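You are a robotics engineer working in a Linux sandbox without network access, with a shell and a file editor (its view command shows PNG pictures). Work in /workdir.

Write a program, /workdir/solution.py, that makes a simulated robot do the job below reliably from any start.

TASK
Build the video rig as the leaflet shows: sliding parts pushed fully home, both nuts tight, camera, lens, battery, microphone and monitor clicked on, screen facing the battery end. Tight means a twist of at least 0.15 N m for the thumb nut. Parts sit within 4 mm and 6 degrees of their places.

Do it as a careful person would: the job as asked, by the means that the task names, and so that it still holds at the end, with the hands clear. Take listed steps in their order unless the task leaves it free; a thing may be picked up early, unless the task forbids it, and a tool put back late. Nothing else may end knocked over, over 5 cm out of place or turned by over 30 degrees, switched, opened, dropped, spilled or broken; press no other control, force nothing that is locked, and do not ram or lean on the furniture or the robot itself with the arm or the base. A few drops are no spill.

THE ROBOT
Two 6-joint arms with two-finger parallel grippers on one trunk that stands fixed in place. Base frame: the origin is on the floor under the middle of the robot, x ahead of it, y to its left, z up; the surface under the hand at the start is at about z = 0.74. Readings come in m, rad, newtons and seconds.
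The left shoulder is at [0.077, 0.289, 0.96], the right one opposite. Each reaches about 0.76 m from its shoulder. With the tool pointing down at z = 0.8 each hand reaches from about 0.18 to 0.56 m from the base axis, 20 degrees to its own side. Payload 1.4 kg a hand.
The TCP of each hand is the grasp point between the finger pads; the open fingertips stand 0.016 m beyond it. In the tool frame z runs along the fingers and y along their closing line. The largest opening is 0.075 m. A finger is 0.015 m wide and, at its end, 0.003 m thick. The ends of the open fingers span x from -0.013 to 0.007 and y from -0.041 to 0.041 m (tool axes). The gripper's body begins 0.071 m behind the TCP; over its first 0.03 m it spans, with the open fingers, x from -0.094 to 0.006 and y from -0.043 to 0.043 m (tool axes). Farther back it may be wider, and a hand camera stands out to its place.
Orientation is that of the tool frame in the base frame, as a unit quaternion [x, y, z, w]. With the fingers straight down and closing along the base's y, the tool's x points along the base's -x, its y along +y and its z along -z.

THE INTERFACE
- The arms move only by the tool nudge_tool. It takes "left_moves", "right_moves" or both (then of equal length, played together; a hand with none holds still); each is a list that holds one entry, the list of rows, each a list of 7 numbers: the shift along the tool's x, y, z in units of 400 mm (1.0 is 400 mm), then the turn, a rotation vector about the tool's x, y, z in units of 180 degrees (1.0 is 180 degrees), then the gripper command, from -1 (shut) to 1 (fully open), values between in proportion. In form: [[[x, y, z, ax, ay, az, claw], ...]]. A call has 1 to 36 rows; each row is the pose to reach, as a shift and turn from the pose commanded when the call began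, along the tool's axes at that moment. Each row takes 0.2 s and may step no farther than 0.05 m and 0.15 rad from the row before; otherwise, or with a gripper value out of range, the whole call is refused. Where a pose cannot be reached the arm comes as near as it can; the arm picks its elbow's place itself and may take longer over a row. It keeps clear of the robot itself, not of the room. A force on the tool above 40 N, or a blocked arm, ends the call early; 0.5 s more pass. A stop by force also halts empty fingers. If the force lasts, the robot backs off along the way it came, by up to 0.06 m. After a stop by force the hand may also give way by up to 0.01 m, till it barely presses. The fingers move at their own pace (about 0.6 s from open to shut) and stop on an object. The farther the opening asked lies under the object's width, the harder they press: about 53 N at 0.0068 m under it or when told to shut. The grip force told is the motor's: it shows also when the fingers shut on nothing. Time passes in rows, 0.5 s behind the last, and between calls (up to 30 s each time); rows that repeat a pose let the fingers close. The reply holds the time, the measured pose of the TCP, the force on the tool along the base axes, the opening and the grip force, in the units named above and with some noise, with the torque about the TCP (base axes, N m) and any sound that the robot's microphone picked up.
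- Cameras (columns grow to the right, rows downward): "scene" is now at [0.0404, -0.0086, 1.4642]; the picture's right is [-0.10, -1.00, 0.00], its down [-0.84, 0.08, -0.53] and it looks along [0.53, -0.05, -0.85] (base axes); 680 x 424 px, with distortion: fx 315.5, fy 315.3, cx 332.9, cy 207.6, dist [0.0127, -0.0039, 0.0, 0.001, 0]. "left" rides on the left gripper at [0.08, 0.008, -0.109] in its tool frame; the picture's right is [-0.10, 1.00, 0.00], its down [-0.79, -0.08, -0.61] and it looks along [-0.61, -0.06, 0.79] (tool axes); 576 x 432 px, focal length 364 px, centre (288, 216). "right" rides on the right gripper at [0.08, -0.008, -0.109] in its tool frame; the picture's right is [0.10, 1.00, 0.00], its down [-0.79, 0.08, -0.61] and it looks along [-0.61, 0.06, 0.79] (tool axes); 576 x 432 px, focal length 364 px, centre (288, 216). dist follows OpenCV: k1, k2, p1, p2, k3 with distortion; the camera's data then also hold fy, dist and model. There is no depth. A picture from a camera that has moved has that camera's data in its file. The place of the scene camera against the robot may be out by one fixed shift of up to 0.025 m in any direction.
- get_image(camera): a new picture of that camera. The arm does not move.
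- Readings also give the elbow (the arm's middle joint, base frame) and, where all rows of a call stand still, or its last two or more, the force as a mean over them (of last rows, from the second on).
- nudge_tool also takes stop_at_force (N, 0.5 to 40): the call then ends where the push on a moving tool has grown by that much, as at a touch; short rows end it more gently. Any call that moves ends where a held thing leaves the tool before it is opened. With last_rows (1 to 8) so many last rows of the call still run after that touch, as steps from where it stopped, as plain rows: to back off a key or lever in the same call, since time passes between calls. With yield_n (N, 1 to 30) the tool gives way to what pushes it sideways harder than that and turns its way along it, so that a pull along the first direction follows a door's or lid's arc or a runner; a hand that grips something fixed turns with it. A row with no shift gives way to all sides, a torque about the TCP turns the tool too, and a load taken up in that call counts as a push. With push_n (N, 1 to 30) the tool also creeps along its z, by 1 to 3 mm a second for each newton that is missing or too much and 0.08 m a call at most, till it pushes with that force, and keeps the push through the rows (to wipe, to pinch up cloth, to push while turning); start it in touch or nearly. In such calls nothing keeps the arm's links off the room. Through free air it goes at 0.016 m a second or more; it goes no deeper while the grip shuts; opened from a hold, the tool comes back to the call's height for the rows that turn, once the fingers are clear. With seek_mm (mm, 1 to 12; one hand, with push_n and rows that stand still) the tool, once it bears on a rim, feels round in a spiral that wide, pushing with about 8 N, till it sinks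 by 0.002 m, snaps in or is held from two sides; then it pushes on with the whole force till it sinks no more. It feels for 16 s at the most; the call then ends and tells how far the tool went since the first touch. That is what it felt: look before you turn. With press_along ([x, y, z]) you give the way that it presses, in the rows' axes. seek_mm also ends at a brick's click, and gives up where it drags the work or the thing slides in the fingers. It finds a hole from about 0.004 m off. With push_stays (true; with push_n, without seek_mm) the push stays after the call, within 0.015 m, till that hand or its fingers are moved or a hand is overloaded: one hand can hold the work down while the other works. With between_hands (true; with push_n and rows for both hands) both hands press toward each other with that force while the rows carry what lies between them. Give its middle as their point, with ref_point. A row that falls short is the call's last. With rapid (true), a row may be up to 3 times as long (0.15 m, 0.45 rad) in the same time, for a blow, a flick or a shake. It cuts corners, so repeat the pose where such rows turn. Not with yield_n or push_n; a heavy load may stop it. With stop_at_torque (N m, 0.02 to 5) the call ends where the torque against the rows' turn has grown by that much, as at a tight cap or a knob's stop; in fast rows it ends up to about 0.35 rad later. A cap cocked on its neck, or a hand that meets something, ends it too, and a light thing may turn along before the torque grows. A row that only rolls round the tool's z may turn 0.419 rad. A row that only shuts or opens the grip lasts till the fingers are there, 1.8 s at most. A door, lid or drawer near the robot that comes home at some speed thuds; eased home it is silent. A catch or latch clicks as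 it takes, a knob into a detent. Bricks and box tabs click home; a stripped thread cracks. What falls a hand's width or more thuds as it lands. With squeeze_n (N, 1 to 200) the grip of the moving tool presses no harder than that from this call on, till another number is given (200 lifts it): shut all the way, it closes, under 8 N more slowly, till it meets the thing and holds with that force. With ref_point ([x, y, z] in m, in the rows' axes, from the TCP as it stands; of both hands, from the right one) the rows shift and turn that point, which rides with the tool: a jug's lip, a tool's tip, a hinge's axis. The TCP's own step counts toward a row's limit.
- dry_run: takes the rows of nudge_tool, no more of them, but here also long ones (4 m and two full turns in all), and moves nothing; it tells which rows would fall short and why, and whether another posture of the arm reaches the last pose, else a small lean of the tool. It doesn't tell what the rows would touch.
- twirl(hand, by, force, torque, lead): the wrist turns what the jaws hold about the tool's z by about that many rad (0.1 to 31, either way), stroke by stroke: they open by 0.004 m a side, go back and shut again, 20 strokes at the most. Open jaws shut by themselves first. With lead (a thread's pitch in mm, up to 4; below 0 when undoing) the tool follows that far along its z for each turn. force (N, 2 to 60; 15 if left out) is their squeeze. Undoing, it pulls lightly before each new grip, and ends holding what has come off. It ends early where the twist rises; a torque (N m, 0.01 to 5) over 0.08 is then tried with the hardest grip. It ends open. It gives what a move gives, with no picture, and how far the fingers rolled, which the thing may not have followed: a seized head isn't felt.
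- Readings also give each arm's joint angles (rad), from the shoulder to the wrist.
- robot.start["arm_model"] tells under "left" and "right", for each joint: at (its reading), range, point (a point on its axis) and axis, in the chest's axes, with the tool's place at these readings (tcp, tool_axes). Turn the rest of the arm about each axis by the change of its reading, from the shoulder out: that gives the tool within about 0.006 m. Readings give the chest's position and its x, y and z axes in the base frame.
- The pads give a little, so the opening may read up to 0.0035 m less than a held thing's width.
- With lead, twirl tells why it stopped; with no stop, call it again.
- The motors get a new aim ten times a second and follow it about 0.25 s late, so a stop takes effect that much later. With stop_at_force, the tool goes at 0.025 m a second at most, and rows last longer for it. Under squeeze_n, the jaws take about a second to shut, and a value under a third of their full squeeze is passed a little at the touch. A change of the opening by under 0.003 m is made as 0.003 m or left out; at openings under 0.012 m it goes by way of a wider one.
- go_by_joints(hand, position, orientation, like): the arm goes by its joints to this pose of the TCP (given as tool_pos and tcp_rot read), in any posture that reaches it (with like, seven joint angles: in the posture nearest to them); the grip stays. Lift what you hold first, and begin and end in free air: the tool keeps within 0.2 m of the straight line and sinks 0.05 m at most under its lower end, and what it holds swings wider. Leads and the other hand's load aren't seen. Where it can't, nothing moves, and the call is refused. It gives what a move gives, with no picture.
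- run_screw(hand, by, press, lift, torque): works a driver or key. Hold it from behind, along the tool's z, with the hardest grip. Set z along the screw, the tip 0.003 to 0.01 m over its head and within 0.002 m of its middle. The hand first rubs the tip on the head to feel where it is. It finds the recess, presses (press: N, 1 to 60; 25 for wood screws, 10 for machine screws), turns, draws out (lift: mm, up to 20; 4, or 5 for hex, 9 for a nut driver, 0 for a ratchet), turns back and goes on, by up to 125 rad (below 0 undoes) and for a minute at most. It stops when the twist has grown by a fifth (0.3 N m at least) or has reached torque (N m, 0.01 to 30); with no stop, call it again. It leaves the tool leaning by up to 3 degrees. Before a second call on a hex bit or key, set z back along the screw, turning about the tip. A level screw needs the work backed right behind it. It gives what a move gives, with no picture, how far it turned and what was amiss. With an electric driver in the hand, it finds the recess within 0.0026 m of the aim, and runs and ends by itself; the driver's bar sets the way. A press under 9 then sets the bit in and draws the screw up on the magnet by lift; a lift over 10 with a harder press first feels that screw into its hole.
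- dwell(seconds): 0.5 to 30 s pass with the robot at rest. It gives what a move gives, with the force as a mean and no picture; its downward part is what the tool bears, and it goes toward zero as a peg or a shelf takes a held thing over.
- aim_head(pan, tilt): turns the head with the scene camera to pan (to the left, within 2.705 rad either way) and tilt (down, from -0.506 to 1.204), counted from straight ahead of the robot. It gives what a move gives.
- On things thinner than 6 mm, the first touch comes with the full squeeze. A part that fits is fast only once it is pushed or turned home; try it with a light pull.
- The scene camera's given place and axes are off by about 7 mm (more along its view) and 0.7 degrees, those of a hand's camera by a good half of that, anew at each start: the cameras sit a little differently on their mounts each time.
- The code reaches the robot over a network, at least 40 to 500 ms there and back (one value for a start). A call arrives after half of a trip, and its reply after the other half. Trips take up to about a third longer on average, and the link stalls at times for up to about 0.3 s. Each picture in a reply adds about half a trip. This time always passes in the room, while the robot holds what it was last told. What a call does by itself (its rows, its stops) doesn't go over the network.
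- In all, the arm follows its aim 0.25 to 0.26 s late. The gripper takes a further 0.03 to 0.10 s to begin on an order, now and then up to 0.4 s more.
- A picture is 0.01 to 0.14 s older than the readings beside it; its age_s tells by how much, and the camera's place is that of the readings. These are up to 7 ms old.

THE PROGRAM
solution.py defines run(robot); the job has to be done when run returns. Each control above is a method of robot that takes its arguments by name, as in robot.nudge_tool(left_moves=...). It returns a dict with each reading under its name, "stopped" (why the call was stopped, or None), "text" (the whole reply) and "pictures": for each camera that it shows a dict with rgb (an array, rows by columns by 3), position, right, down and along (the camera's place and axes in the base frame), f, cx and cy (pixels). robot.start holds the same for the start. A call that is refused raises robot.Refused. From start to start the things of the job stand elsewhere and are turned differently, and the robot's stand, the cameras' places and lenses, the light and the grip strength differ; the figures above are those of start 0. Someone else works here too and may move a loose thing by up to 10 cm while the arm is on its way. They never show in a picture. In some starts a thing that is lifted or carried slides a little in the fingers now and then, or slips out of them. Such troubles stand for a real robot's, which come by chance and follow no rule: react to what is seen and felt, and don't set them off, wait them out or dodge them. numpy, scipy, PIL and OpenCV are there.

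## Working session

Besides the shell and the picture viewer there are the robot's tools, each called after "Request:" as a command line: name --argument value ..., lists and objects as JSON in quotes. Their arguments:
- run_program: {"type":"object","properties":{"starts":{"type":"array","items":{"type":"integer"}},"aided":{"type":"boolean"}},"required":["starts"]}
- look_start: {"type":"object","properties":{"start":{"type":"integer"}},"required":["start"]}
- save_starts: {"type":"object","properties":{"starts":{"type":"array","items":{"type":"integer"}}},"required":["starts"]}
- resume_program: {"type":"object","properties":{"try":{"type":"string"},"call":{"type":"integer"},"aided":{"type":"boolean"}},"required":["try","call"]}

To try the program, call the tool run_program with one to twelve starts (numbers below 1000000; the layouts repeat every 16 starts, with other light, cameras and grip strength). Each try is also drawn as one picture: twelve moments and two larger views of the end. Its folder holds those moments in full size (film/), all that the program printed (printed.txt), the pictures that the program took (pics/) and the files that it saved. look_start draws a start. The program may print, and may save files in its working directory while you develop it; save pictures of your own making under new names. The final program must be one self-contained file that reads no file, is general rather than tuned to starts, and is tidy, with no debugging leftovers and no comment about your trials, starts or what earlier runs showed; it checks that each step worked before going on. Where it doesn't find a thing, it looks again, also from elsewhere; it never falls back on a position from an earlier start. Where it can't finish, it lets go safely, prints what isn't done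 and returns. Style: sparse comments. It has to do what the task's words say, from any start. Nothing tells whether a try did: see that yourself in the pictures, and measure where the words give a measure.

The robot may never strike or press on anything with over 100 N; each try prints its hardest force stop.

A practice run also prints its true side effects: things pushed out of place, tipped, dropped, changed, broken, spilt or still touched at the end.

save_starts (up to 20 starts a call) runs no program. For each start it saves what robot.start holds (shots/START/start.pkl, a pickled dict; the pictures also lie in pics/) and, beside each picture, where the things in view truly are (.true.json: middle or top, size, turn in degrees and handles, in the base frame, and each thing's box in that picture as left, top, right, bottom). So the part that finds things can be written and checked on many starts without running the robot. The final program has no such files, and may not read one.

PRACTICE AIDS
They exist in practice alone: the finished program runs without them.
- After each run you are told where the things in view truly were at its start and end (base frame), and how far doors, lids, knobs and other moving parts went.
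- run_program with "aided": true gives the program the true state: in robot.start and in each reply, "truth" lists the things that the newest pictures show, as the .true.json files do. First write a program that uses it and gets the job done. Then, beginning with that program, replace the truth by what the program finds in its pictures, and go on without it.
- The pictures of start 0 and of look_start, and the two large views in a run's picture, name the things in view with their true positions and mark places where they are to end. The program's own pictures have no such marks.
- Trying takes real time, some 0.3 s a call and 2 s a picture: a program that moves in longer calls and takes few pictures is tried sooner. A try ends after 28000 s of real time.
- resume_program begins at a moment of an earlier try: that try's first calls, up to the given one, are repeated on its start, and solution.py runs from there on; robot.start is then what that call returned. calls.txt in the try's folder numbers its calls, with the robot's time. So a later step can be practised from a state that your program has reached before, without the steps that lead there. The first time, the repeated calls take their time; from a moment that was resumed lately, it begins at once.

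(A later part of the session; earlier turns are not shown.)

Request:
run_program --starts '[1]' --aided true

```text
start 1: the program ran to its end; ended at 7 s after 13 calls; force stops 0; side effects: none; picture: runs/003_start1/film.png
truly, at the start (base frame, m): rig base middle [0.358, -0.113, 0.769], turned 98.0 degrees; support rod middle [0.189, 0.262, 0.759], turned -179.0 degrees; support rod middle [0.239, 0.262, 0.759], turned -179.0 degrees; focus unit middle [0.394, 0.102, 0.774], turned -24.0 degrees; matte box middle [0.499, 0.137, 0.794], turned -26.0 degrees; filter frame middle [0.399, 0.359, 0.795], turned -96.0 degrees; top plate middle [0.514, -0.177, 0.749], turned -121.0 degrees; box camera middle [0.349, -0.407, 0.769], turned 2.0 degrees; camera lens middle [0.231, 0.055, 0.77], turned 168.0 degrees; rig battery middle [0.479, -0.363, 0.756], turned 160.0 degrees; thumb nut middle [0.418, 0.273, 0.748], turned 108.0 degrees; thumb nut middle [0.192, -0.419, 0.748], turned 37.0 degrees; camera microphone middle [0.608, -0.469, 0.755], turned -30.0 degrees; camera monitor middle [0.291, -0.282, 0.752], turned 163.0 degrees; filter rest middle [0.399, 0.359, 0.755], turned -96.0 degrees; rod rest middle [0.214, 0.262, 0.749], turned -89.0 degrees
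truly, at the end (base frame, m): rig base middle [0.358, -0.113, 0.769], turned 98.0 degrees; support rod middle [0.189, 0.262, 0.759], turned -179.0 degrees; support rod middle [0.239, 0.262, 0.759], turned -179.0 degrees; focus unit middle [0.394, 0.102, 0.774], turned -24.0 degrees; matte box middle [0.499, 0.137, 0.794], turned -26.0 degrees; filter frame middle [0.399, 0.359, 0.795], turned -96.0 degrees; top plate middle [0.514, -0.177, 0.749], turned -121.0 degrees; box camera middle [0.349, -0.407, 0.769], turned 2.0 degrees; camera lens middle [0.231, 0.055, 0.77], turned 168.0 degrees; rig battery middle [0.479, -0.363, 0.756], turned 160.0 degrees; thumb nut middle [0.418, 0.273, 0.748], turned 108.0 degrees; thumb nut middle [0.192, -0.419, 0.748], turned 37.0 degrees; camera microphone middle [0.608, -0.469, 0.755], turned -30.0 degrees; camera monitor middle [0.291, -0.282, 0.752], turned 163.0 degrees; leaflet middle [0.705, 0.029, 0.873], turned -86.0 degrees; filter rest middle [0.399, 0.359, 0.755], turned -96.0 degrees
.0, 1.0]]
head pan, tilt: [-0.126, 1.115]
taken
clock: 4.0
left_tool_pos: [0.6202, 0.2011, 0.9813]
left_tcp_rot: [-0.003, 0.955, 0.004, 0.298]
left_wrist_force: [-11.2, 2.6, -3.1]
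left_moment: [0.0, -0.12, 0.09]
left_gripper_width: 0.0751
left_gripper_force: 0.0
left_joint angles: [0.197, 0.949, 0.0, 0.496, 1.101, 1.691, 0.166]
left_elbow: [0.2898, 0.254, 1.1139]
right_tool_pos: [0.3278, -0.3275, 1.0146]
right_tcp_rot: [-0.007, 1.0, 0.005, 0.004]
right_wrist_force: [-0.2, 0.1, -0.6]
right_moment: [0.05, -0.02, 0.03]
right_gripper_width: 0.0751
right_gripper_force: 0.0
right_joint angles: [-0.091, 0.157, 0.0, 1.517, 1.461, 1.56, -0.106]
right_elbow: [0.121, -0.3061, 1.2209]
chest position: [-0.0002, -0.0, 0.9598]
chest axes: [[1.0, 0.0, 0.0], [0.0, 1.0, 0.0], [0.0, 0.0, 1.0]]
head pan, tilt: [-0.126, 1.115]
taken
refused it found no way there; nothing moved
refused it found no way there; nothing moved
refused it found no way there; nothing moved
clock: 5.7
left_tool_pos: [0.6174, 0.0953, 0.8834]
left_tcp_rot: [0.009, 0.956, -0.004, 0.292]
left_wrist_force: [-4.2, 0.9, 0.6]
left_moment: [0.01, 0.15, -0.11]
left_gripper_width: 0.0751
left_gripper_force: 0.0
left_joint angles: [0.386, 1.052, 0.0, 0.691, 0.836, 1.77, 0.309]
left_elbow: [0.291, 0.206, 1.0909]
right_tool_pos: [0.3278, -0.3277, 1.0146]
right_tcp_rot: [-0.007, 1.0, 0.005, 0.004]
right_wrist_force: [1.4, 0.4, 0.3]
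right_moment: [0.0, 0.0, -0.01]
right_gripper_width: 0.0751
right_gripper_force: 0.1
right_joint angles: [-0.093, 0.157, 0.0, 1.517, 1.461, 1.56, -0.106]
right_elbow: [0.121, -0.3061, 1.2209]
chest position: [-0.0002, -0.0, 0.9598]
chest axes: [[1.0, 0.0, 0.0], [0.0, 1.0, 0.0], [0.0, 0.0, 1.0]]
head pan, tilt: [-0.126, 1.115]
taken
clock: 7.1
left_tool_pos: [0.6199, 0.2038, 0.8744]
left_tcp_rot: [-0.005, 0.958, 0.007, 0.288]
left_wrist_force: [12.1, -2.5, 1.3]
left_moment: [0.09, 0.1, 0.14]
left_gripper_width: 0.0751
left_gripper_force: 0.0
left_joint angles: [0.192, 0.881, 0.0, 1.042, 0.644, 1.691, 0.166]
left_elbow: [0.2799, 0.257, 1.1279]
right_tool_pos: [0.3277, -0.3272, 1.0146]
right_tcp_rot: [-0.008, 1.0, 0.005, 0.004]
right_wrist_force: [-1.8, 0.3, -1.1]
right_moment: [0.02, 0.01, 0.0]
right_gripper_width: 0.0751
right_gripper_force: 0.0
right_joint angles: [-0.091, 0.157, 0.0, 1.517, 1.461, 1.56, -0.106]
right_elbow: [0.121, -0.3061, 1.2209]
chest position: [-0.0002, -0.0, 0.9598]
chest axes: [[1.0, 0.0, 0.0], [0.0, 1.0, 0.0], [0.0, 0.0, 1.0]]
head pan, tilt: [-0.126, 1.115]
taken
```

```bash
cd /workdir; ls -R runs/003_start1; head -c 5000 runs/003_start1/printed.txt; cat runs/003_start1/calls.txt; cat runs/003_start1/pics/*.true.json | head -c 1500
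```

```text
runs/003_start1:
calls.txt
film
film.png
pics
printed.txt
solution.py

runs/003_start1/film:
00_0s.png
01_0s.png
02_0s.png
03_6s.png
04_6s.png
05_6s.png
06_6s.png
07_6s.png
08_6s.png
09_7s.png
10_7s.png
11_7s.png

runs/003_start1/pics:
000_left.json
000_left.png
000_right.json
000_right.png
000_scene.json
000_scene.png
004_left.json
004_left.png
006_left.json
006_left.png
012_left.json
012_left.png
014_left.json
014_left.png
/workdir/runs/003_start1 ['.link', 'solution.py', 'printed.txt', 'pics']
['shots', 'solution.py', 'dev', 'tmp', 'pics', 'start0', 'runs']
['Refused', 'start']
clock: 0.8
left_tool_pos: [0.3076, 0.3696, 0.9867]
left_tcp_rot: [-0.001, 1.0, 0.0, -0.011]
left_wrist_force: [-4.5, -0.8, -5.1]
left_moment: [0.02, -0.15, 0.0]
left_gripper_width: 0.0751
left_gripper_force: 0.0
left_joint angles: [-0.232, 0.126, 0.0, 1.67, 1.368, 1.576, -0.229]
left_elbow: [0.1118, 0.3119, 1.2219]
right_tool_pos: [0.3278, -0.3275, 1.0146]
right_tcp_rot: [-0.007, 1.0, 0.005, 0.004]
right_wrist_force: [-0.9, 0.1, 0.8]
right_moment: [0.02, 0.04, -0.05]
right_gripper_width: 0.0751
right_gripper_force: 0.1
right_joint angles: [-0.091, 0.157, 0.0, 1.517, 1.461, 1.56, -0.106]
right_elbow: [0.121, -0.3061, 1.2209]
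left joints allow a turn about the tool's z of: [1.92, -2.443]
chest position: [-0.0002, -0.0, 0.9598]
chest axes: [[1.0, 0.0, 0.0], [0.0, 1.0, 0.0], [0.0, 0.0, 1.0]]
head pan, tilt: [-0.126, 1.115]
dict_keys(['stopped', 'text', 'clock', 'left_tool_pos', 'left_tcp_rot', 'left_wrist_force', 'left_moment', 'left_gripper_width', 'left_gripper_force', 'left_joint angles', 'left_elbow', 'right_tool_pos', 'right_tcp_rot', 'right_wrist_force', 'right_moment', 'right_gripper_width', 'right_gripper_force', 'right_joint angles', 'right_elbow', "left joints allow a turn about the tool's z of", 'chest position', 'chest axes', 'head pan, tilt', 'truth', 'pictures']) dict_keys([])
left hand would fall short: row 2 (row 2: joint 4 at its end (1 is at the shoulder); short by 0.763 m and 0.0 rad; no clear posture reaches the last pose from here)
dict_keys(['stopped', 'text', 'left hand would fall short', 'truth', 'pictures'])
clock: 2.2
left_tool_pos: [0.4976, 0.1986, 1.001]
left_tcp_rot: [0.007, 0.956, -0.003, 0.295]
left_wrist_force: [-9.5, 2.2, -4.4]
left_moment: [-0.11, -0.04, -0.16]
left_gripper_width: 0.0751
left_gripper_force: 0.0
left_joint angles: [0.258, 0.311, 0.0, 1.449, 0.799, 1.705, 0.202]
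left_elbow: [0.1569, 0.2739, 1.211]
right_tool_pos: [0.3278, -0.3279, 1.0146]
right_tcp_rot: [-0.007, 1.0, 0.005, 0.004]
right_wrist_force: [1.6, 0.2, -0.1]
right_moment: [-0.01, 0.03, -0.03]
right_gripper_width: 0.0751
right_gripper_force: 0.0
right_joint angles: [-0.093, 0.157, 0.0, 1.517, 1.461, 1.56, -0.106]
right_elbow: [0.121, -0.3061, 1.2209]
chest position: [-0.0002, -0.0001, 0.9598]
chest axes: [[1.0, -0.0001, 0.0], [0.0001, 1.0, 0.0], [0.0, 0.0, 1.0]]
head pan, tilt: [-0.126, 1.115]
taken
clock: 4.0
left_tool_pos: [0.6202, 0.2011, 0.9813]
left_tcp_rot: [-0.003, 0.955, 0.004, 0.298]
left_wrist_force: [-11.2, 2.6, -3.1]
left_moment: [0.0, -0.12, 0.09]
left_gripper_width: 0.0751
left_gripper_force: 0.0
left_joint angles: [0.197, 0.949, 0.0, 0.496, 1.101, 1.691, 0.166]
left_elbow: [0.2898, 0.254, 1.1139]
right_tool_pos: [0.3278, -0.3275, 1.0146]
right_tcp_rot: [-0.007, 1.0, 0.005, 0.004]
right_wrist_force: [-0.2, 0.1, -0.6]
right_moment: [0.05, -0.02, 0.03]
right_gripper_width: 0.0751
right_gripper_force: 0.0
right_joint angles: [-0.091, 0.157, 0.0, 1.517, 1.461, 1.56, -0.106]
right_elbow: [0.121, -0.3061, 1.2209]
chest position: [-0.0002, -0.0, 0.9598]
chest axes: [[1.0, 0.0, 0.0], [0.0, 1.0, 0.0], [0.0, 0.0, 1.0]]
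head pan, tilt: [-0.126, 1.115]
taken
refused it found no way there; nothing moved
refused it found no way there; nothing moved
refused it found no way there; nothing moved
clock: 5.7
left_tool_pos: [0.6174, 0.0953, 0.8834]
left_tcp_rot: [0.009, 0.956, -0.004, 0.292]
left_wrist_force: [-4.2, 0.9, 0.6]
left_moment: [0.01, 0.15, -0.11]
left_gripper_width: 0.0751
left_gripper_force: 0.0
left_joint angles: [0.386, 1.052, 0.0, 0.691, 0.836, 1.77, 0.309]
left_elbow: [0.291, 0.206, 1.0909]
right_tool_pos: [0.3278, -0.3277, 1.0146]
right_tcp_rot: [-0.007, 1.0, 0.005, 0.004]
right_wrist_force: [1.4, 0.4, 0.3]
right_moment: [0.0, 0.0, -0.01]
right_gripper_width: 0.0751
right_gripper_force: 0.1
right_joint angles: [-0.093, 0.157, 0.0, 1.517, 1.461, 1.56, -0.106]
right_elbow: [0.121, -0.3061, 1.2209]
chest position: [-0.0002, -0.0, 0.9598]
chest axes: [[1.0, 0.0, 0.0], [0.0, 1.0, 0.0], [0.0, 0.0, 1.0]]
head pan, tilt: [-0.126, 1.115]
taken
clock: 7.1
left_tool_pos: [0.6199, 0.2038, 0.8744]
left_tcp_rot: [-0.005, 0.958, 0.007, 0.288]
left_wrist_force: [12.1, -2.5, 1.3]
left_moment: [0.09, 0.1, 0.14]
left_gripper_width: 0.0751
left_gripper_force: 0.0
left_joint angles: [0.192, 0.881, 0.0, 1.042, 0.644, 1.691, 0.166]
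left_elbow: [0.2799, 0.257, 1.1279]
right_tool_pos: [0.3277, -0.3272, 1.0146]
right_tcp_rot: [-0.008, 1.0, 0.005, 0.004]
right_wrist_force: [-1.8, 0.3, -1.1]
right_moment: [0.02, 0.01, 0.0]
right_gripper_width: 0.0751
right_gripper_force: 0.0
right_joint angles: [-0.091, 0.157, 0.0, 1.517, 1.461, 1.56, -0.106]
right_elbow: [0.121, -0.3061, 1.2209]
chest position: [-0.0002, -0.0, 0.9598]
chest axes: [[1.0, 0.0, 0.0], [0.0, 1.0, 0.0], [0.0, 0.0, 1.0]]
head pan, tilt: [-0.126, 1.115]
taken
1 0.8 s nudge_tool
2 1.0 s dry_run
3 2.2 s go_by_joints
4 2.4 s get_image
5 4.0 s go_by_joints
6 4.1 s get_image
7 5.7 s go_by_joints
8 5.9 s get_image
9 7.1 s go_by_joints
10 7.3 s get_imagecat: 'runs/003_start1/pics/*.true.json': No such file or directory
```

View /workdir/runs/003_start1/film.png

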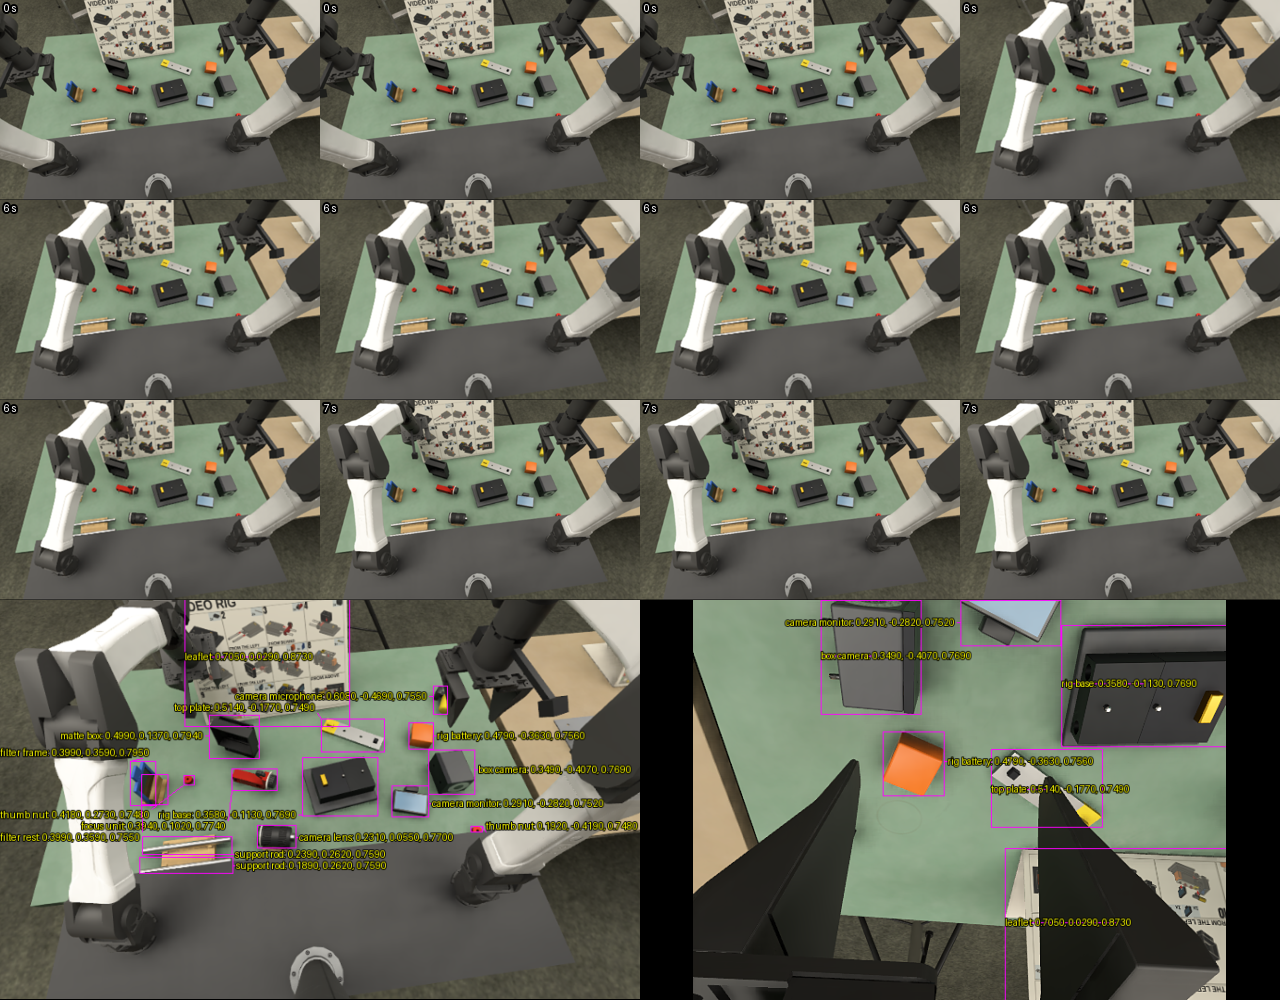

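```bash
cd /workdir; cat > dev/mont.py <<'E'
import sys,cv2,numpy as np
# usage: mont.py out cols scale rot files...
out,cols,sc,rot=sys.argv[1],int(sys.argv[2]),float(sys.argv[3]),int(sys.argv[4])
ims=[]
for f in sys.argv[5:]:
    im=cv2.imread(f)
    if rot&1: im=im[::-1,::-1]
    if rot&2: im=(255*(im/255.)**0.55).astype(np.uint8)
    im=cv2.resize(im,None,fx=sc,fy=sc,interpolation=cv2.INTER_CUBIC if sc>1 else cv2.INTER_AREA)
    cv2.putText(im,f.split('/')[-1][:-4],(4,14),0,0.45,(0,255,255),1)
    ims.append(im)
h=max(i.shape[0] for i in ims);w=max(i.shape[1] for i in ims)
rows=(len(ims)+cols-1)//cols
M=np.zeros((rows*h,cols*w,3),np.uint8)
for k,i in enumerate(ims): M[k//cols*h:k//cols*h+i.shape[0],k%cols*w:k%cols*w+i.shape[1]]=i
cv2.imwrite(out,M)
E
python3 dev/mont.py tmp/m.png 2 1.3 1 runs/003_start1/pics/0{04,06,12,14}_left.png
```

```text
(no output)
```

View /workdir/tmp/m.png

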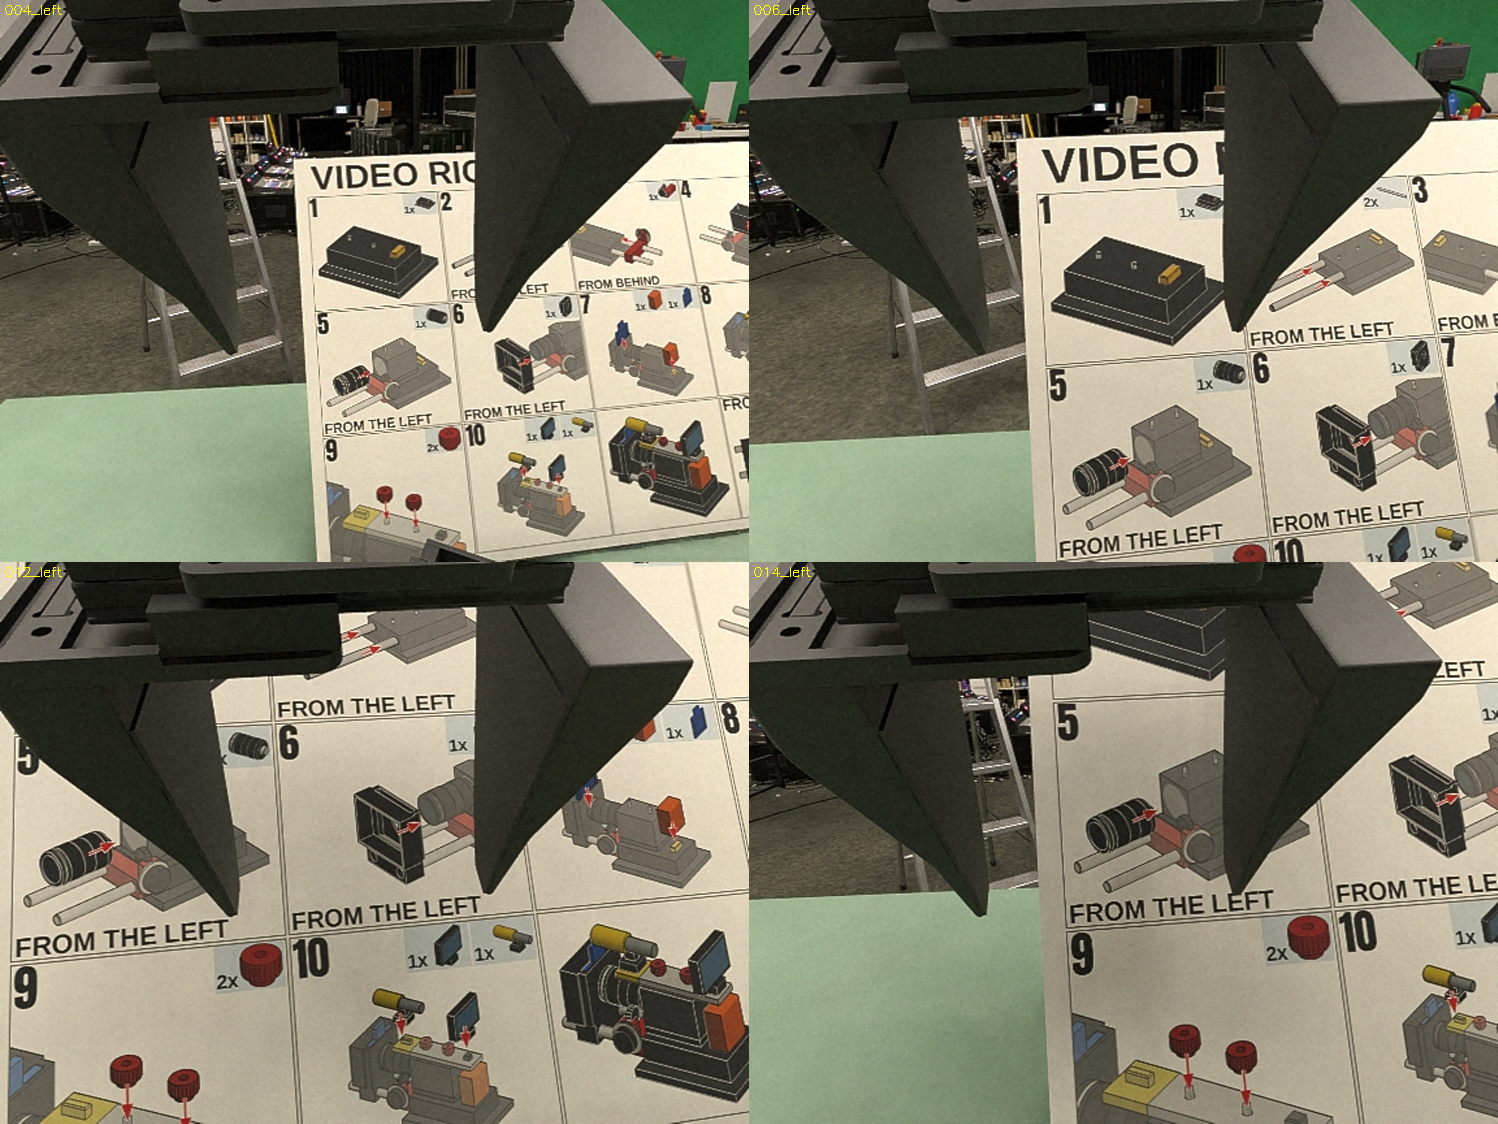

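```bash
cd /workdir; cat > dev/kin.py <<'E'
import numpy as np
from scipy.spatial.transform import Rotation as Rot

PI = np.pi
X, Y, Z = np.eye(3)


def rx(a):
    c, s = np.cos(a), np.sin(a)
    return np.array([[1, 0, 0], [0, c, -s], [0, s, c]])


def ry(a):
    c, s = np.cos(a), np.sin(a)
    return np.array([[c, 0, s], [0, 1, 0], [-s, 0, c]])


def rz(a):
    c, s = np.cos(a), np.sin(a)
    return np.array([[c, -s, 0], [s, c, 0], [0, 0, 1]])


def rexp(v):
    a = np.sqrt(v[0] ** 2 + v[1] ** 2 + v[2] ** 2)
    if a < 1e-12:
        return np.eye(3)
    K = np.array([[0, -v[2], v[1]], [v[2], 0, -v[0]], [-v[1], v[0], 0]]) / a
    return np.eye(3) + np.sin(a) * K + (1 - np.cos(a)) * K @ K


def rlog(R):
    v = np.array([R[2, 1] - R[1, 2], R[0, 2] - R[2, 0], R[1, 0] - R[0, 1]]) / 2
    s, c = np.linalg.norm(v), (np.trace(R) - 1) / 2
    if c < -0.9:
        return Rot.from_matrix(R).as_rotvec()
    return v if s < 1e-9 else v / s * np.arctan2(s, c)


def pose(R=None, p=None):
    M = np.eye(4)
    if R is not None:
        M[:3, :3] = R
    if p is not None:
        M[:3, 3] = p
    return M


def shift(x=0., y=0., z=0.):
    return pose(None, (x, y, z))


def inv(M):
    return pose(M[:3, :3].T, -M[:3, :3].T @ M[:3, 3])


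def apply(M, pts):
    return np.asarray(pts) @ M[:3, :3].T + M[:3, 3]


def unit(v):
    v = np.asarray(v, float)
    return v / np.linalg.norm(v)


def wrap(a):
    return (a + PI) % (2 * PI) - PI


DOWN = np.diag([-1., 1, -1])
SIDE = {'left': 1, 'right': -1}
UPPER, FORE, FORE_BEND, WRIST = 0.264, 0.25224, 0.24017, 0.0741
HAND = np.array([0.044, 0, 0.1662])
Q_MIN = np.array([-2.58, -1.535, 0.035, -1.535, 0.035, -2.059])
Q_MAX = np.array([3.01, 2.059, 3.054, 1.535, 3.106, 2.059])


def root(side):
    return np.array([0.06, 0.3 * SIDE[side], 0.96])


def chain(side, q):
    s = SIDE[side]
    R1 = rz(-s * q[0])
    p2 = root(side) + 0.02 * R1[:, 0]
    p3 = p2 + R1 @ ry(q[1])[:, 2] * UPPER
    p4 = p3 + R1 @ ry(q[1] + q[2] - FORE_BEND)[:, 2] * FORE
    R4 = R1 @ ry(q[1] + q[2] + q[3])
    p5 = p4 + R4[:, 2] * WRIST
    R6 = R4 @ rx(-s * (q[4] - PI / 2)) @ rz(-s * q[5])
    points = np.array([root(side), p2, p3, p4, p5, p5])
    axes = np.array([-s * Z, R1[:, 1], R1[:, 1], R1[:, 1], -s * R4[:, 0], -s * R6[:, 2]])
    return pose(R6, p5 + R6 @ HAND), points, axes


def fk(side, q):
    return chain(side, q)[0]


def jacobian(side, q, point=None):
    M, points, axes = chain(side, q)
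    return np.hstack([np.cross(axes, (M[:3, 3] if point is None else point) - points), axes]).T


def ik(side, M, margin=0.0):
    s = SIDE[side]
    w = M[:3, 3] - M[:3, :3] @ HAND - root(side)
    az = np.arctan2(w[1], w[0])
    R = rz(-az) @ M[:3, :3]
    pitch = np.arctan2(R[0, 2], R[2, 2]) % (2 * PI)
    R = ry(-pitch) @ R
    yaw, roll = np.arctan2(-R[1, 2], R[2, 2]), np.arctan2(-R[0, 1], R[0, 0])
    r = np.hypot(w[0], w[1]) - 0.02 - WRIST * np.sin(pitch)
    h = w[2] - WRIST * np.cos(pitch)
    c = (r * r + h * h - UPPER ** 2 - FORE ** 2) / (2 * UPPER * FORE)
    if abs(c) > 1:
        return None
    bend = np.arccos(c)
    q2 = np.arctan2(r, h) - np.arctan2(FORE * np.sin(bend), UPPER + FORE * c)
    q3 = bend + FORE_BEND
    q = np.array([-s * az, q2, q3, wrap(pitch - q2 - q3), PI / 2 - s * yaw, -s * roll])
    if np.any(q < Q_MIN + margin) or np.any(q > Q_MAX - margin):
        return None
    return q
E
cat > tmp/a.py <<'E'
import sys; sys.path.insert(0,'dev')
from kin import *
import pickle
np.set_printoptions(precision=4,suppress=True,linewidth=150)
E={'left':[],'right':[]};C={'left':[],'right':[]}
for s in range(16):
    d=pickle.load(open(f'shots/{s}/start.pkl','rb'))
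    for side in SIDE:
        a=d['arm_model'][side]; q=np.delete(a['at'],2)
        M=fk(side,q)
        A=pose(np.array(a['tool_axes']).T,np.array(a['tcp'])+[0,0,.96])
        e=inv(M)@A
        E[side].append(np.r_[e[:3,3]*1000,rlog(e[:3,:3])*1000, (np.array(a['point'][4])+[0,0,.96]-chain(side,q)[1][3])*1000])
        assert np.allclose(ik(side,M),q)
        p=d['pictures'][side]
        Cm=inv(A)@pose(np.array([p['right'],p['down'],p['along']]).T,p['position'])
        C[side].append(Cm)
for side in SIDE:
    print(np.mean(E[side],0),np.std(E[side],0)); print(np.mean(C[side],0)); print(np.std(C[side],0))
E
python3 tmp/a.py
```

```text
[-0.0125 -0.0028  0.0032  0.0065 -0.0003  0.0197  0.0053 -0.0212 -0.002 ] [0.028  0.0373 0.0291 0.062  0.08   0.0735 0.0303 0.0285 0.0269]
[[-0.0976 -0.787  -0.6092  0.0804]
 [ 0.9952 -0.0772 -0.0598  0.0086]
 [ 0.     -0.6121  0.7908 -0.1106]
 [ 0.      0.      0.      1.    ]]
[[0.0008 0.0005 0.0007 0.0001]
 [0.0001 0.0007 0.0009 0.0001]
 [0.0008 0.0007 0.0006 0.0001]
 [0.     0.     0.     0.    ]]
[ 0.0119  0.0097  0.0025 -0.0086 -0.0054 -0.0103 -0.0099  0.0234  0.0011] [0.0341 0.0281 0.0294 0.0488 0.096  0.0632 0.029  0.0315 0.0345]
[[ 0.0973 -0.787  -0.6092  0.0803]
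 [ 0.9953  0.0769  0.0595 -0.0091]
 [ 0.     -0.6121  0.7908 -0.1083]
 [ 0.      0.      0.      1.    ]]
[[0.0008 0.0006 0.0007 0.0001]
 [0.0001 0.0008 0.0009 0.0001]
 [0.0009 0.0007 0.0005 0.0001]
 [0.     0.     0.     0.    ]]
```

```bash
cd /workdir; cat > dev/explore.py <<'E'
import numpy as np, pickle, os
from kin import *
CAM={'left':np.array([[-0.0976,-0.787,-0.6092,0.0804],[0.9952,-0.0772,-0.0598,0.0086],[0,-0.6121,0.7908,-0.1106],[0,0,0,1]]),
     'right':np.array([[0.0973,-0.787,-0.6092,0.0803],[0.9953,0.0769,0.0595,-0.0091],[0,-0.6121,0.7908,-0.1083],[0,0,0,1]])}
for k in CAM: CAM[k][:3,:3]=Rot.from_matrix(CAM[k][:3,:3]).as_matrix()
def read(r,side):
    return pose(Rot.from_quat(r[side+'_tcp_rot']).as_matrix(),r[side+'_tool_pos'])
def joints(r,side): return np.delete(r[side+'_joint angles'],2)
class Arm:
    def __init__(s,robot,side):
        s.robot,s.side=robot,side; s.last=robot.start; s.cmd=read(s.last,side); s.claw=1.0; s.synced=False
    def goj(s,M):
        s.last=s.robot.go_by_joints(hand=s.side,position=M[:3,3].tolist(),orientation=Rot.from_matrix(M[:3,:3]).as_quat().tolist())
        s.cmd=M.copy(); return s.last
    def rows(s,Ms,**kw):
        for i in range(0,len(Ms),36):
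            rows=[]
            for M in Ms[i:i+36]:
                D=inv(s.cmd)@M
                rows.append([*(D[:3,3]/0.4).tolist(),*(rlog(D[:3,:3])/PI).tolist(),float(s.claw)])
            s.last=s.robot.nudge_tool(**{s.side+'_moves':[rows]},**kw)
            s.cmd=Ms[i:i+36][-1].copy()
            if s.last['stopped']: print('STOPPED',s.last['stopped']); break
        return s.last
    def line(s,M,step=0.04,hold=0,**kw):
        d=M[:3,3]-s.cmd[:3,3]; w=rlog(s.cmd[:3,:3].T@M[:3,:3])
        n=int(max(np.linalg.norm(d)/step,np.linalg.norm(w)/0.14))+1
        return s.rows([pose(s.cmd[:3,:3]@rexp(w*t),s.cmd[:3,3]+d*t) for t in np.arange(1,n+1)/n]+[M]*hold,**kw)
    def grip(s,w,n=1,**kw):
        s.claw=float(np.clip(2*w/0.075-1,-1,1)); return s.rows([s.cmd]*n,**kw)
    def snap(s,log,**extra):
        r=s.robot.get_image(camera=s.side); p=r['pictures'][s.side]
        log.append(dict(side=s.side,pic=p,tool=read(r,s.side),q=joints(r,s.side),width=r[s.side+'_gripper_width'],truth=r.get('truth'),cmd=s.cmd.copy(),**extra))
        return r
HULL=np.array([[x,y,z] for x,ys,z in [(-0.013,(.041,0),0.016),(0.007,(.041,0),0.016),(0.007,(.05,),-0.03),(-0.04,(.05,),-0.03),(-0.094,(.06,0),-0.071),(0.006,(.06,0),-0.071),(-0.094,(.05,),-0.11),(0.1,(.03,),-0.11),(0.075,(.03,),-0.09),(-0.08,(.035,),-0.2),(-0.01,(.035,),-0.2)] for y0 in ys for y in {y0,-y0}])
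def looks(side,target,eye,v=-0.2):
    """tool poses with the camera at eye, seeing target at picture height v"""
    out=[]
    d=unit(np.array(target)-eye)
    R0=rexp(unit(np.cross(Z,d)+1e-9)*np.arccos(d[2]))
    for roll in np.radians(np.arange(0,360,10)):
        M=pose(R0@rz(roll)@rx(np.arctan(v)),eye)@inv(CAM[side])
        q=ik(side,M,0.05)
        if q is not None: out.append((M,q))
    return out
E
cat > solution.py <<'E'
import sys; sys.path.insert(0,'/workdir/dev')
from explore import *
def run(robot):
    A={s:Arm(robot,s) for s in SIDE}; log=[]
    # leaflet
    c=np.array([0.705,0.029,0.873]); u=np.array([np.cos(np.radians(-86)),np.sin(np.radians(-86)),0]); 
    n=np.cross(u,Z); up=unit(Z-0.36*n); n=np.cross(u,up)
    for side,cols in (('left',(-0.155,-0.052)),('right',(0.052,0.155))):
        a=A[side]
        for col in cols:
            for row in (0.075,-0.02,-0.11):
                t=c+u*col+up*row
                best=None
                for tiltup in (0.25,0.45,0.6):
                  for dist in (0.17,0.19,0.21):
                    eye=t+unit(n+up*tiltup)*dist
                    for M,q in looks(side,t,eye):
                        h=apply(M,HULL)
                        if ((h-c)@n).min()<0.03 or h[:,2].min()<0.87: continue
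                        sc=dist*10+tiltup+abs(M[2,1])*2+M[0,0]
                        if best is None or sc<best[0]: best=(sc,M)
                if best is None: print('none',col,row); continue
                try: a.goj(best[1]); a.snap(log)
                except robot.Refused as e: print(e)
        a.goj(pose(DOWN,(0.3,0.35*SIDE[side],1.0)))
    pickle.dump(log,open('log.pkl','wb'))
E
```

```text
(no output)
```

Request:
run_program --starts '[1]'

```text
start 1: the program crashed; ended at 2 s after 2 calls; force stops 0; side effects: none; picture: runs/004_start1/film.png
truly, at the start (base frame, m): rig base middle [0.358, -0.113, 0.769], turned 98.0 degrees; support rod middle [0.189, 0.262, 0.759], turned -179.0 degrees; support rod middle [0.239, 0.262, 0.759], turned -179.0 degrees; focus unit middle [0.394, 0.102, 0.774], turned -24.0 degrees; matte box middle [0.499, 0.137, 0.794], turned -26.0 degrees; filter frame middle [0.399, 0.359, 0.795], turned -96.0 degrees; top plate middle [0.514, -0.177, 0.749], turned -121.0 degrees; box camera middle [0.349, -0.407, 0.769], turned 2.0 degrees; camera lens middle [0.231, 0.055, 0.77], turned 168.0 degrees; rig battery middle [0.479, -0.363, 0.756], turned 160.0 degrees; thumb nut middle [0.418, 0.273, 0.748], turned 108.0 degrees; thumb nut middle [0.192, -0.419, 0.748], turned 37.0 degrees; camera microphone middle [0.608, -0.469, 0.755], turned -30.0 degrees; camera monitor middle [0.291, -0.282, 0.752], turned 163.0 degrees; filter rest middle [0.399, 0.359, 0.755], turned -96.0 degrees; rod rest middle [0.214, 0.262, 0.749], turned -89.0 degrees
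truly, at the end (base frame, m): rig base middle [0.358, -0.113, 0.769], turned 98.0 degrees; support rod middle [0.189, 0.262, 0.759], turned -179.0 degrees; support rod middle [0.239, 0.262, 0.759], turned -179.0 degrees; focus unit middle [0.394, 0.102, 0.774], turned -24.0 degrees; matte box middle [0.499, 0.137, 0.794], turned -26.0 degrees; filter frame middle [0.399, 0.359, 0.795], turned -96.0 degrees; top plate middle [0.514, -0.177, 0.749], turned -121.0 degrees; box camera middle [0.349, -0.407, 0.769], turned 2.0 degrees; camera lens middle [0.231, 0.055, 0.77], turned 168.0 degrees; rig battery middle [0.479, -0.363, 0.756], turned 160.0 degrees; thumb nut middle [0.418, 0.273, 0.748], turned 108.0 degrees; thumb nut middle [0.192, -0.419, 0.748], turned 37.0 degrees; camera microphone middle [0.608, -0.469, 0.755], turned -30.0 degrees; camera monitor middle [0.291, -0.282, 0.752], turned 163.0 degrees; leaflet middle [0.705, 0.029, 0.873], turned -86.0 degrees; filter rest middle [0.399, 0.359, 0.755], turned -96.0 degrees
Traceback (most recent call last):
  File "solution.py", line 23, in run
    try: a.goj(best[1]); a.snap(log)
                         ~~~~~~^^^^^
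  File "/workdir/dev/explore.py", line 33, in snap
    log.append(dict(side=s.side,pic=p,tool=read(r,s.side),q=joints(r,s.side),width=r[s.side+'_gripper_width'],truth=r.get('truth'),cmd=s.cmd.copy(),**extra))
                                           ~~~~^^^^^^^^^^
  File "/workdir/dev/explore.py", line 7, in read
    return pose(Rot.from_quat(r[side+'_tcp_rot']).as_matrix(),r[side+'_tool_pos'])
                              ~^^^^^^^^^^^^^^^^^
KeyError: 'left_tcp_rot'
```

```bash
cd /workdir; sed -i "s/tool=read(r,s.side),q=joints(r,s.side),width=r\[s.side+'_gripper_width'\]/tool=read(s.last,s.side),q=joints(s.last,s.side),width=s.last[s.side+'_gripper_width']/" dev/explore.py
```

```text
(no output)
```

Request:
run_program --starts '[1]' --aided true

```text
start 1: the program ran to its end; ended at 15 s after 18 calls; force stops 0; side effects: none; picture: runs/005_start1/film.png
truly, at the start (base frame, m): rig base middle [0.358, -0.113, 0.769], turned 98.0 degrees; support rod middle [0.189, 0.262, 0.759], turned -179.0 degrees; support rod middle [0.239, 0.262, 0.759], turned -179.0 degrees; focus unit middle [0.394, 0.102, 0.774], turned -24.0 degrees; matte box middle [0.499, 0.137, 0.794], turned -26.0 degrees; filter frame middle [0.399, 0.359, 0.795], turned -96.0 degrees; top plate middle [0.514, -0.177, 0.749], turned -121.0 degrees; box camera middle [0.349, -0.407, 0.769], turned 2.0 degrees; camera lens middle [0.231, 0.055, 0.77], turned 168.0 degrees; rig battery middle [0.479, -0.363, 0.756], turned 160.0 degrees; thumb nut middle [0.418, 0.273, 0.748], turned 108.0 degrees; thumb nut middle [0.192, -0.419, 0.748], turned 37.0 degrees; camera microphone middle [0.608, -0.469, 0.755], turned -30.0 degrees; camera monitor middle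 [0.291, -0.282, 0.752], turned 163.0 degrees; filter rest middle [0.399, 0.359, 0.755], turned -96.0 degrees; rod rest middle [0.214, 0.262, 0.749], turned -89.0 degrees
truly, at the end (base frame, m): rig base middle [0.358, -0.113, 0.769], turned 98.0 degrees; support rod middle [0.189, 0.262, 0.759], turned -179.0 degrees; support rod middle [0.239, 0.262, 0.759], turned -179.0 degrees; focus unit middle [0.394, 0.102, 0.774], turned -24.0 degrees; matte box middle [0.499, 0.137, 0.794], turned -26.0 degrees; filter frame middle [0.399, 0.359, 0.795], turned -96.0 degrees; top plate middle [0.514, -0.177, 0.749], turned -121.0 degrees; box camera middle [0.349, -0.407, 0.769], turned 2.0 degrees; camera lens middle [0.231, 0.055, 0.77], turned 168.0 degrees; rig battery middle [0.479, -0.363, 0.756], turned 160.0 degrees; thumb nut middle [0.418, 0.273, 0.748], turned 108.0 degrees; thumb nut middle [0.192, -0.419, 0.748], turned 37.0 degrees; camera microphone middle [0.608, -0.469, 0.755], turned -30.0 degrees; camera monitor middle [0.291, -0.282, 0.752], turned 163.0 degrees; filter rest middle [0.399, 0.359, 0.755], turned -96.0 degrees; rod rest middle [0.214, 0.262, 0.749], turned -89.0 degrees
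none -0.155 -0.11
none -0.052 -0.11
none 0.052 -0.11
none 0.155 -0.11
```

```bash
cd /workdir; cat > tmp/a.py <<'E'
import sys; sys.path.insert(0,'dev')
import pickle,cv2,numpy as np
log=pickle.load(open('runs/005_start1/log.pkl','rb'))
ims=[]
for l in log:
    im=l['pic']['rgb'][::-1,::-1,::-1][130:]
    ims.append(cv2.resize(im,None,fx=1.6,fy=1.6,interpolation=cv2.INTER_CUBIC))
cv2.imwrite('tmp/m.png',np.hstack([np.vstack(ims[0:2]),np.vstack(ims[2:4])]))
cv2.imwrite('tmp/m2.png',np.hstack([np.vstack(ims[4:6]),np.vstack(ims[6:8])]))
E
python3 tmp/a.py
```

```text
(no output)
```

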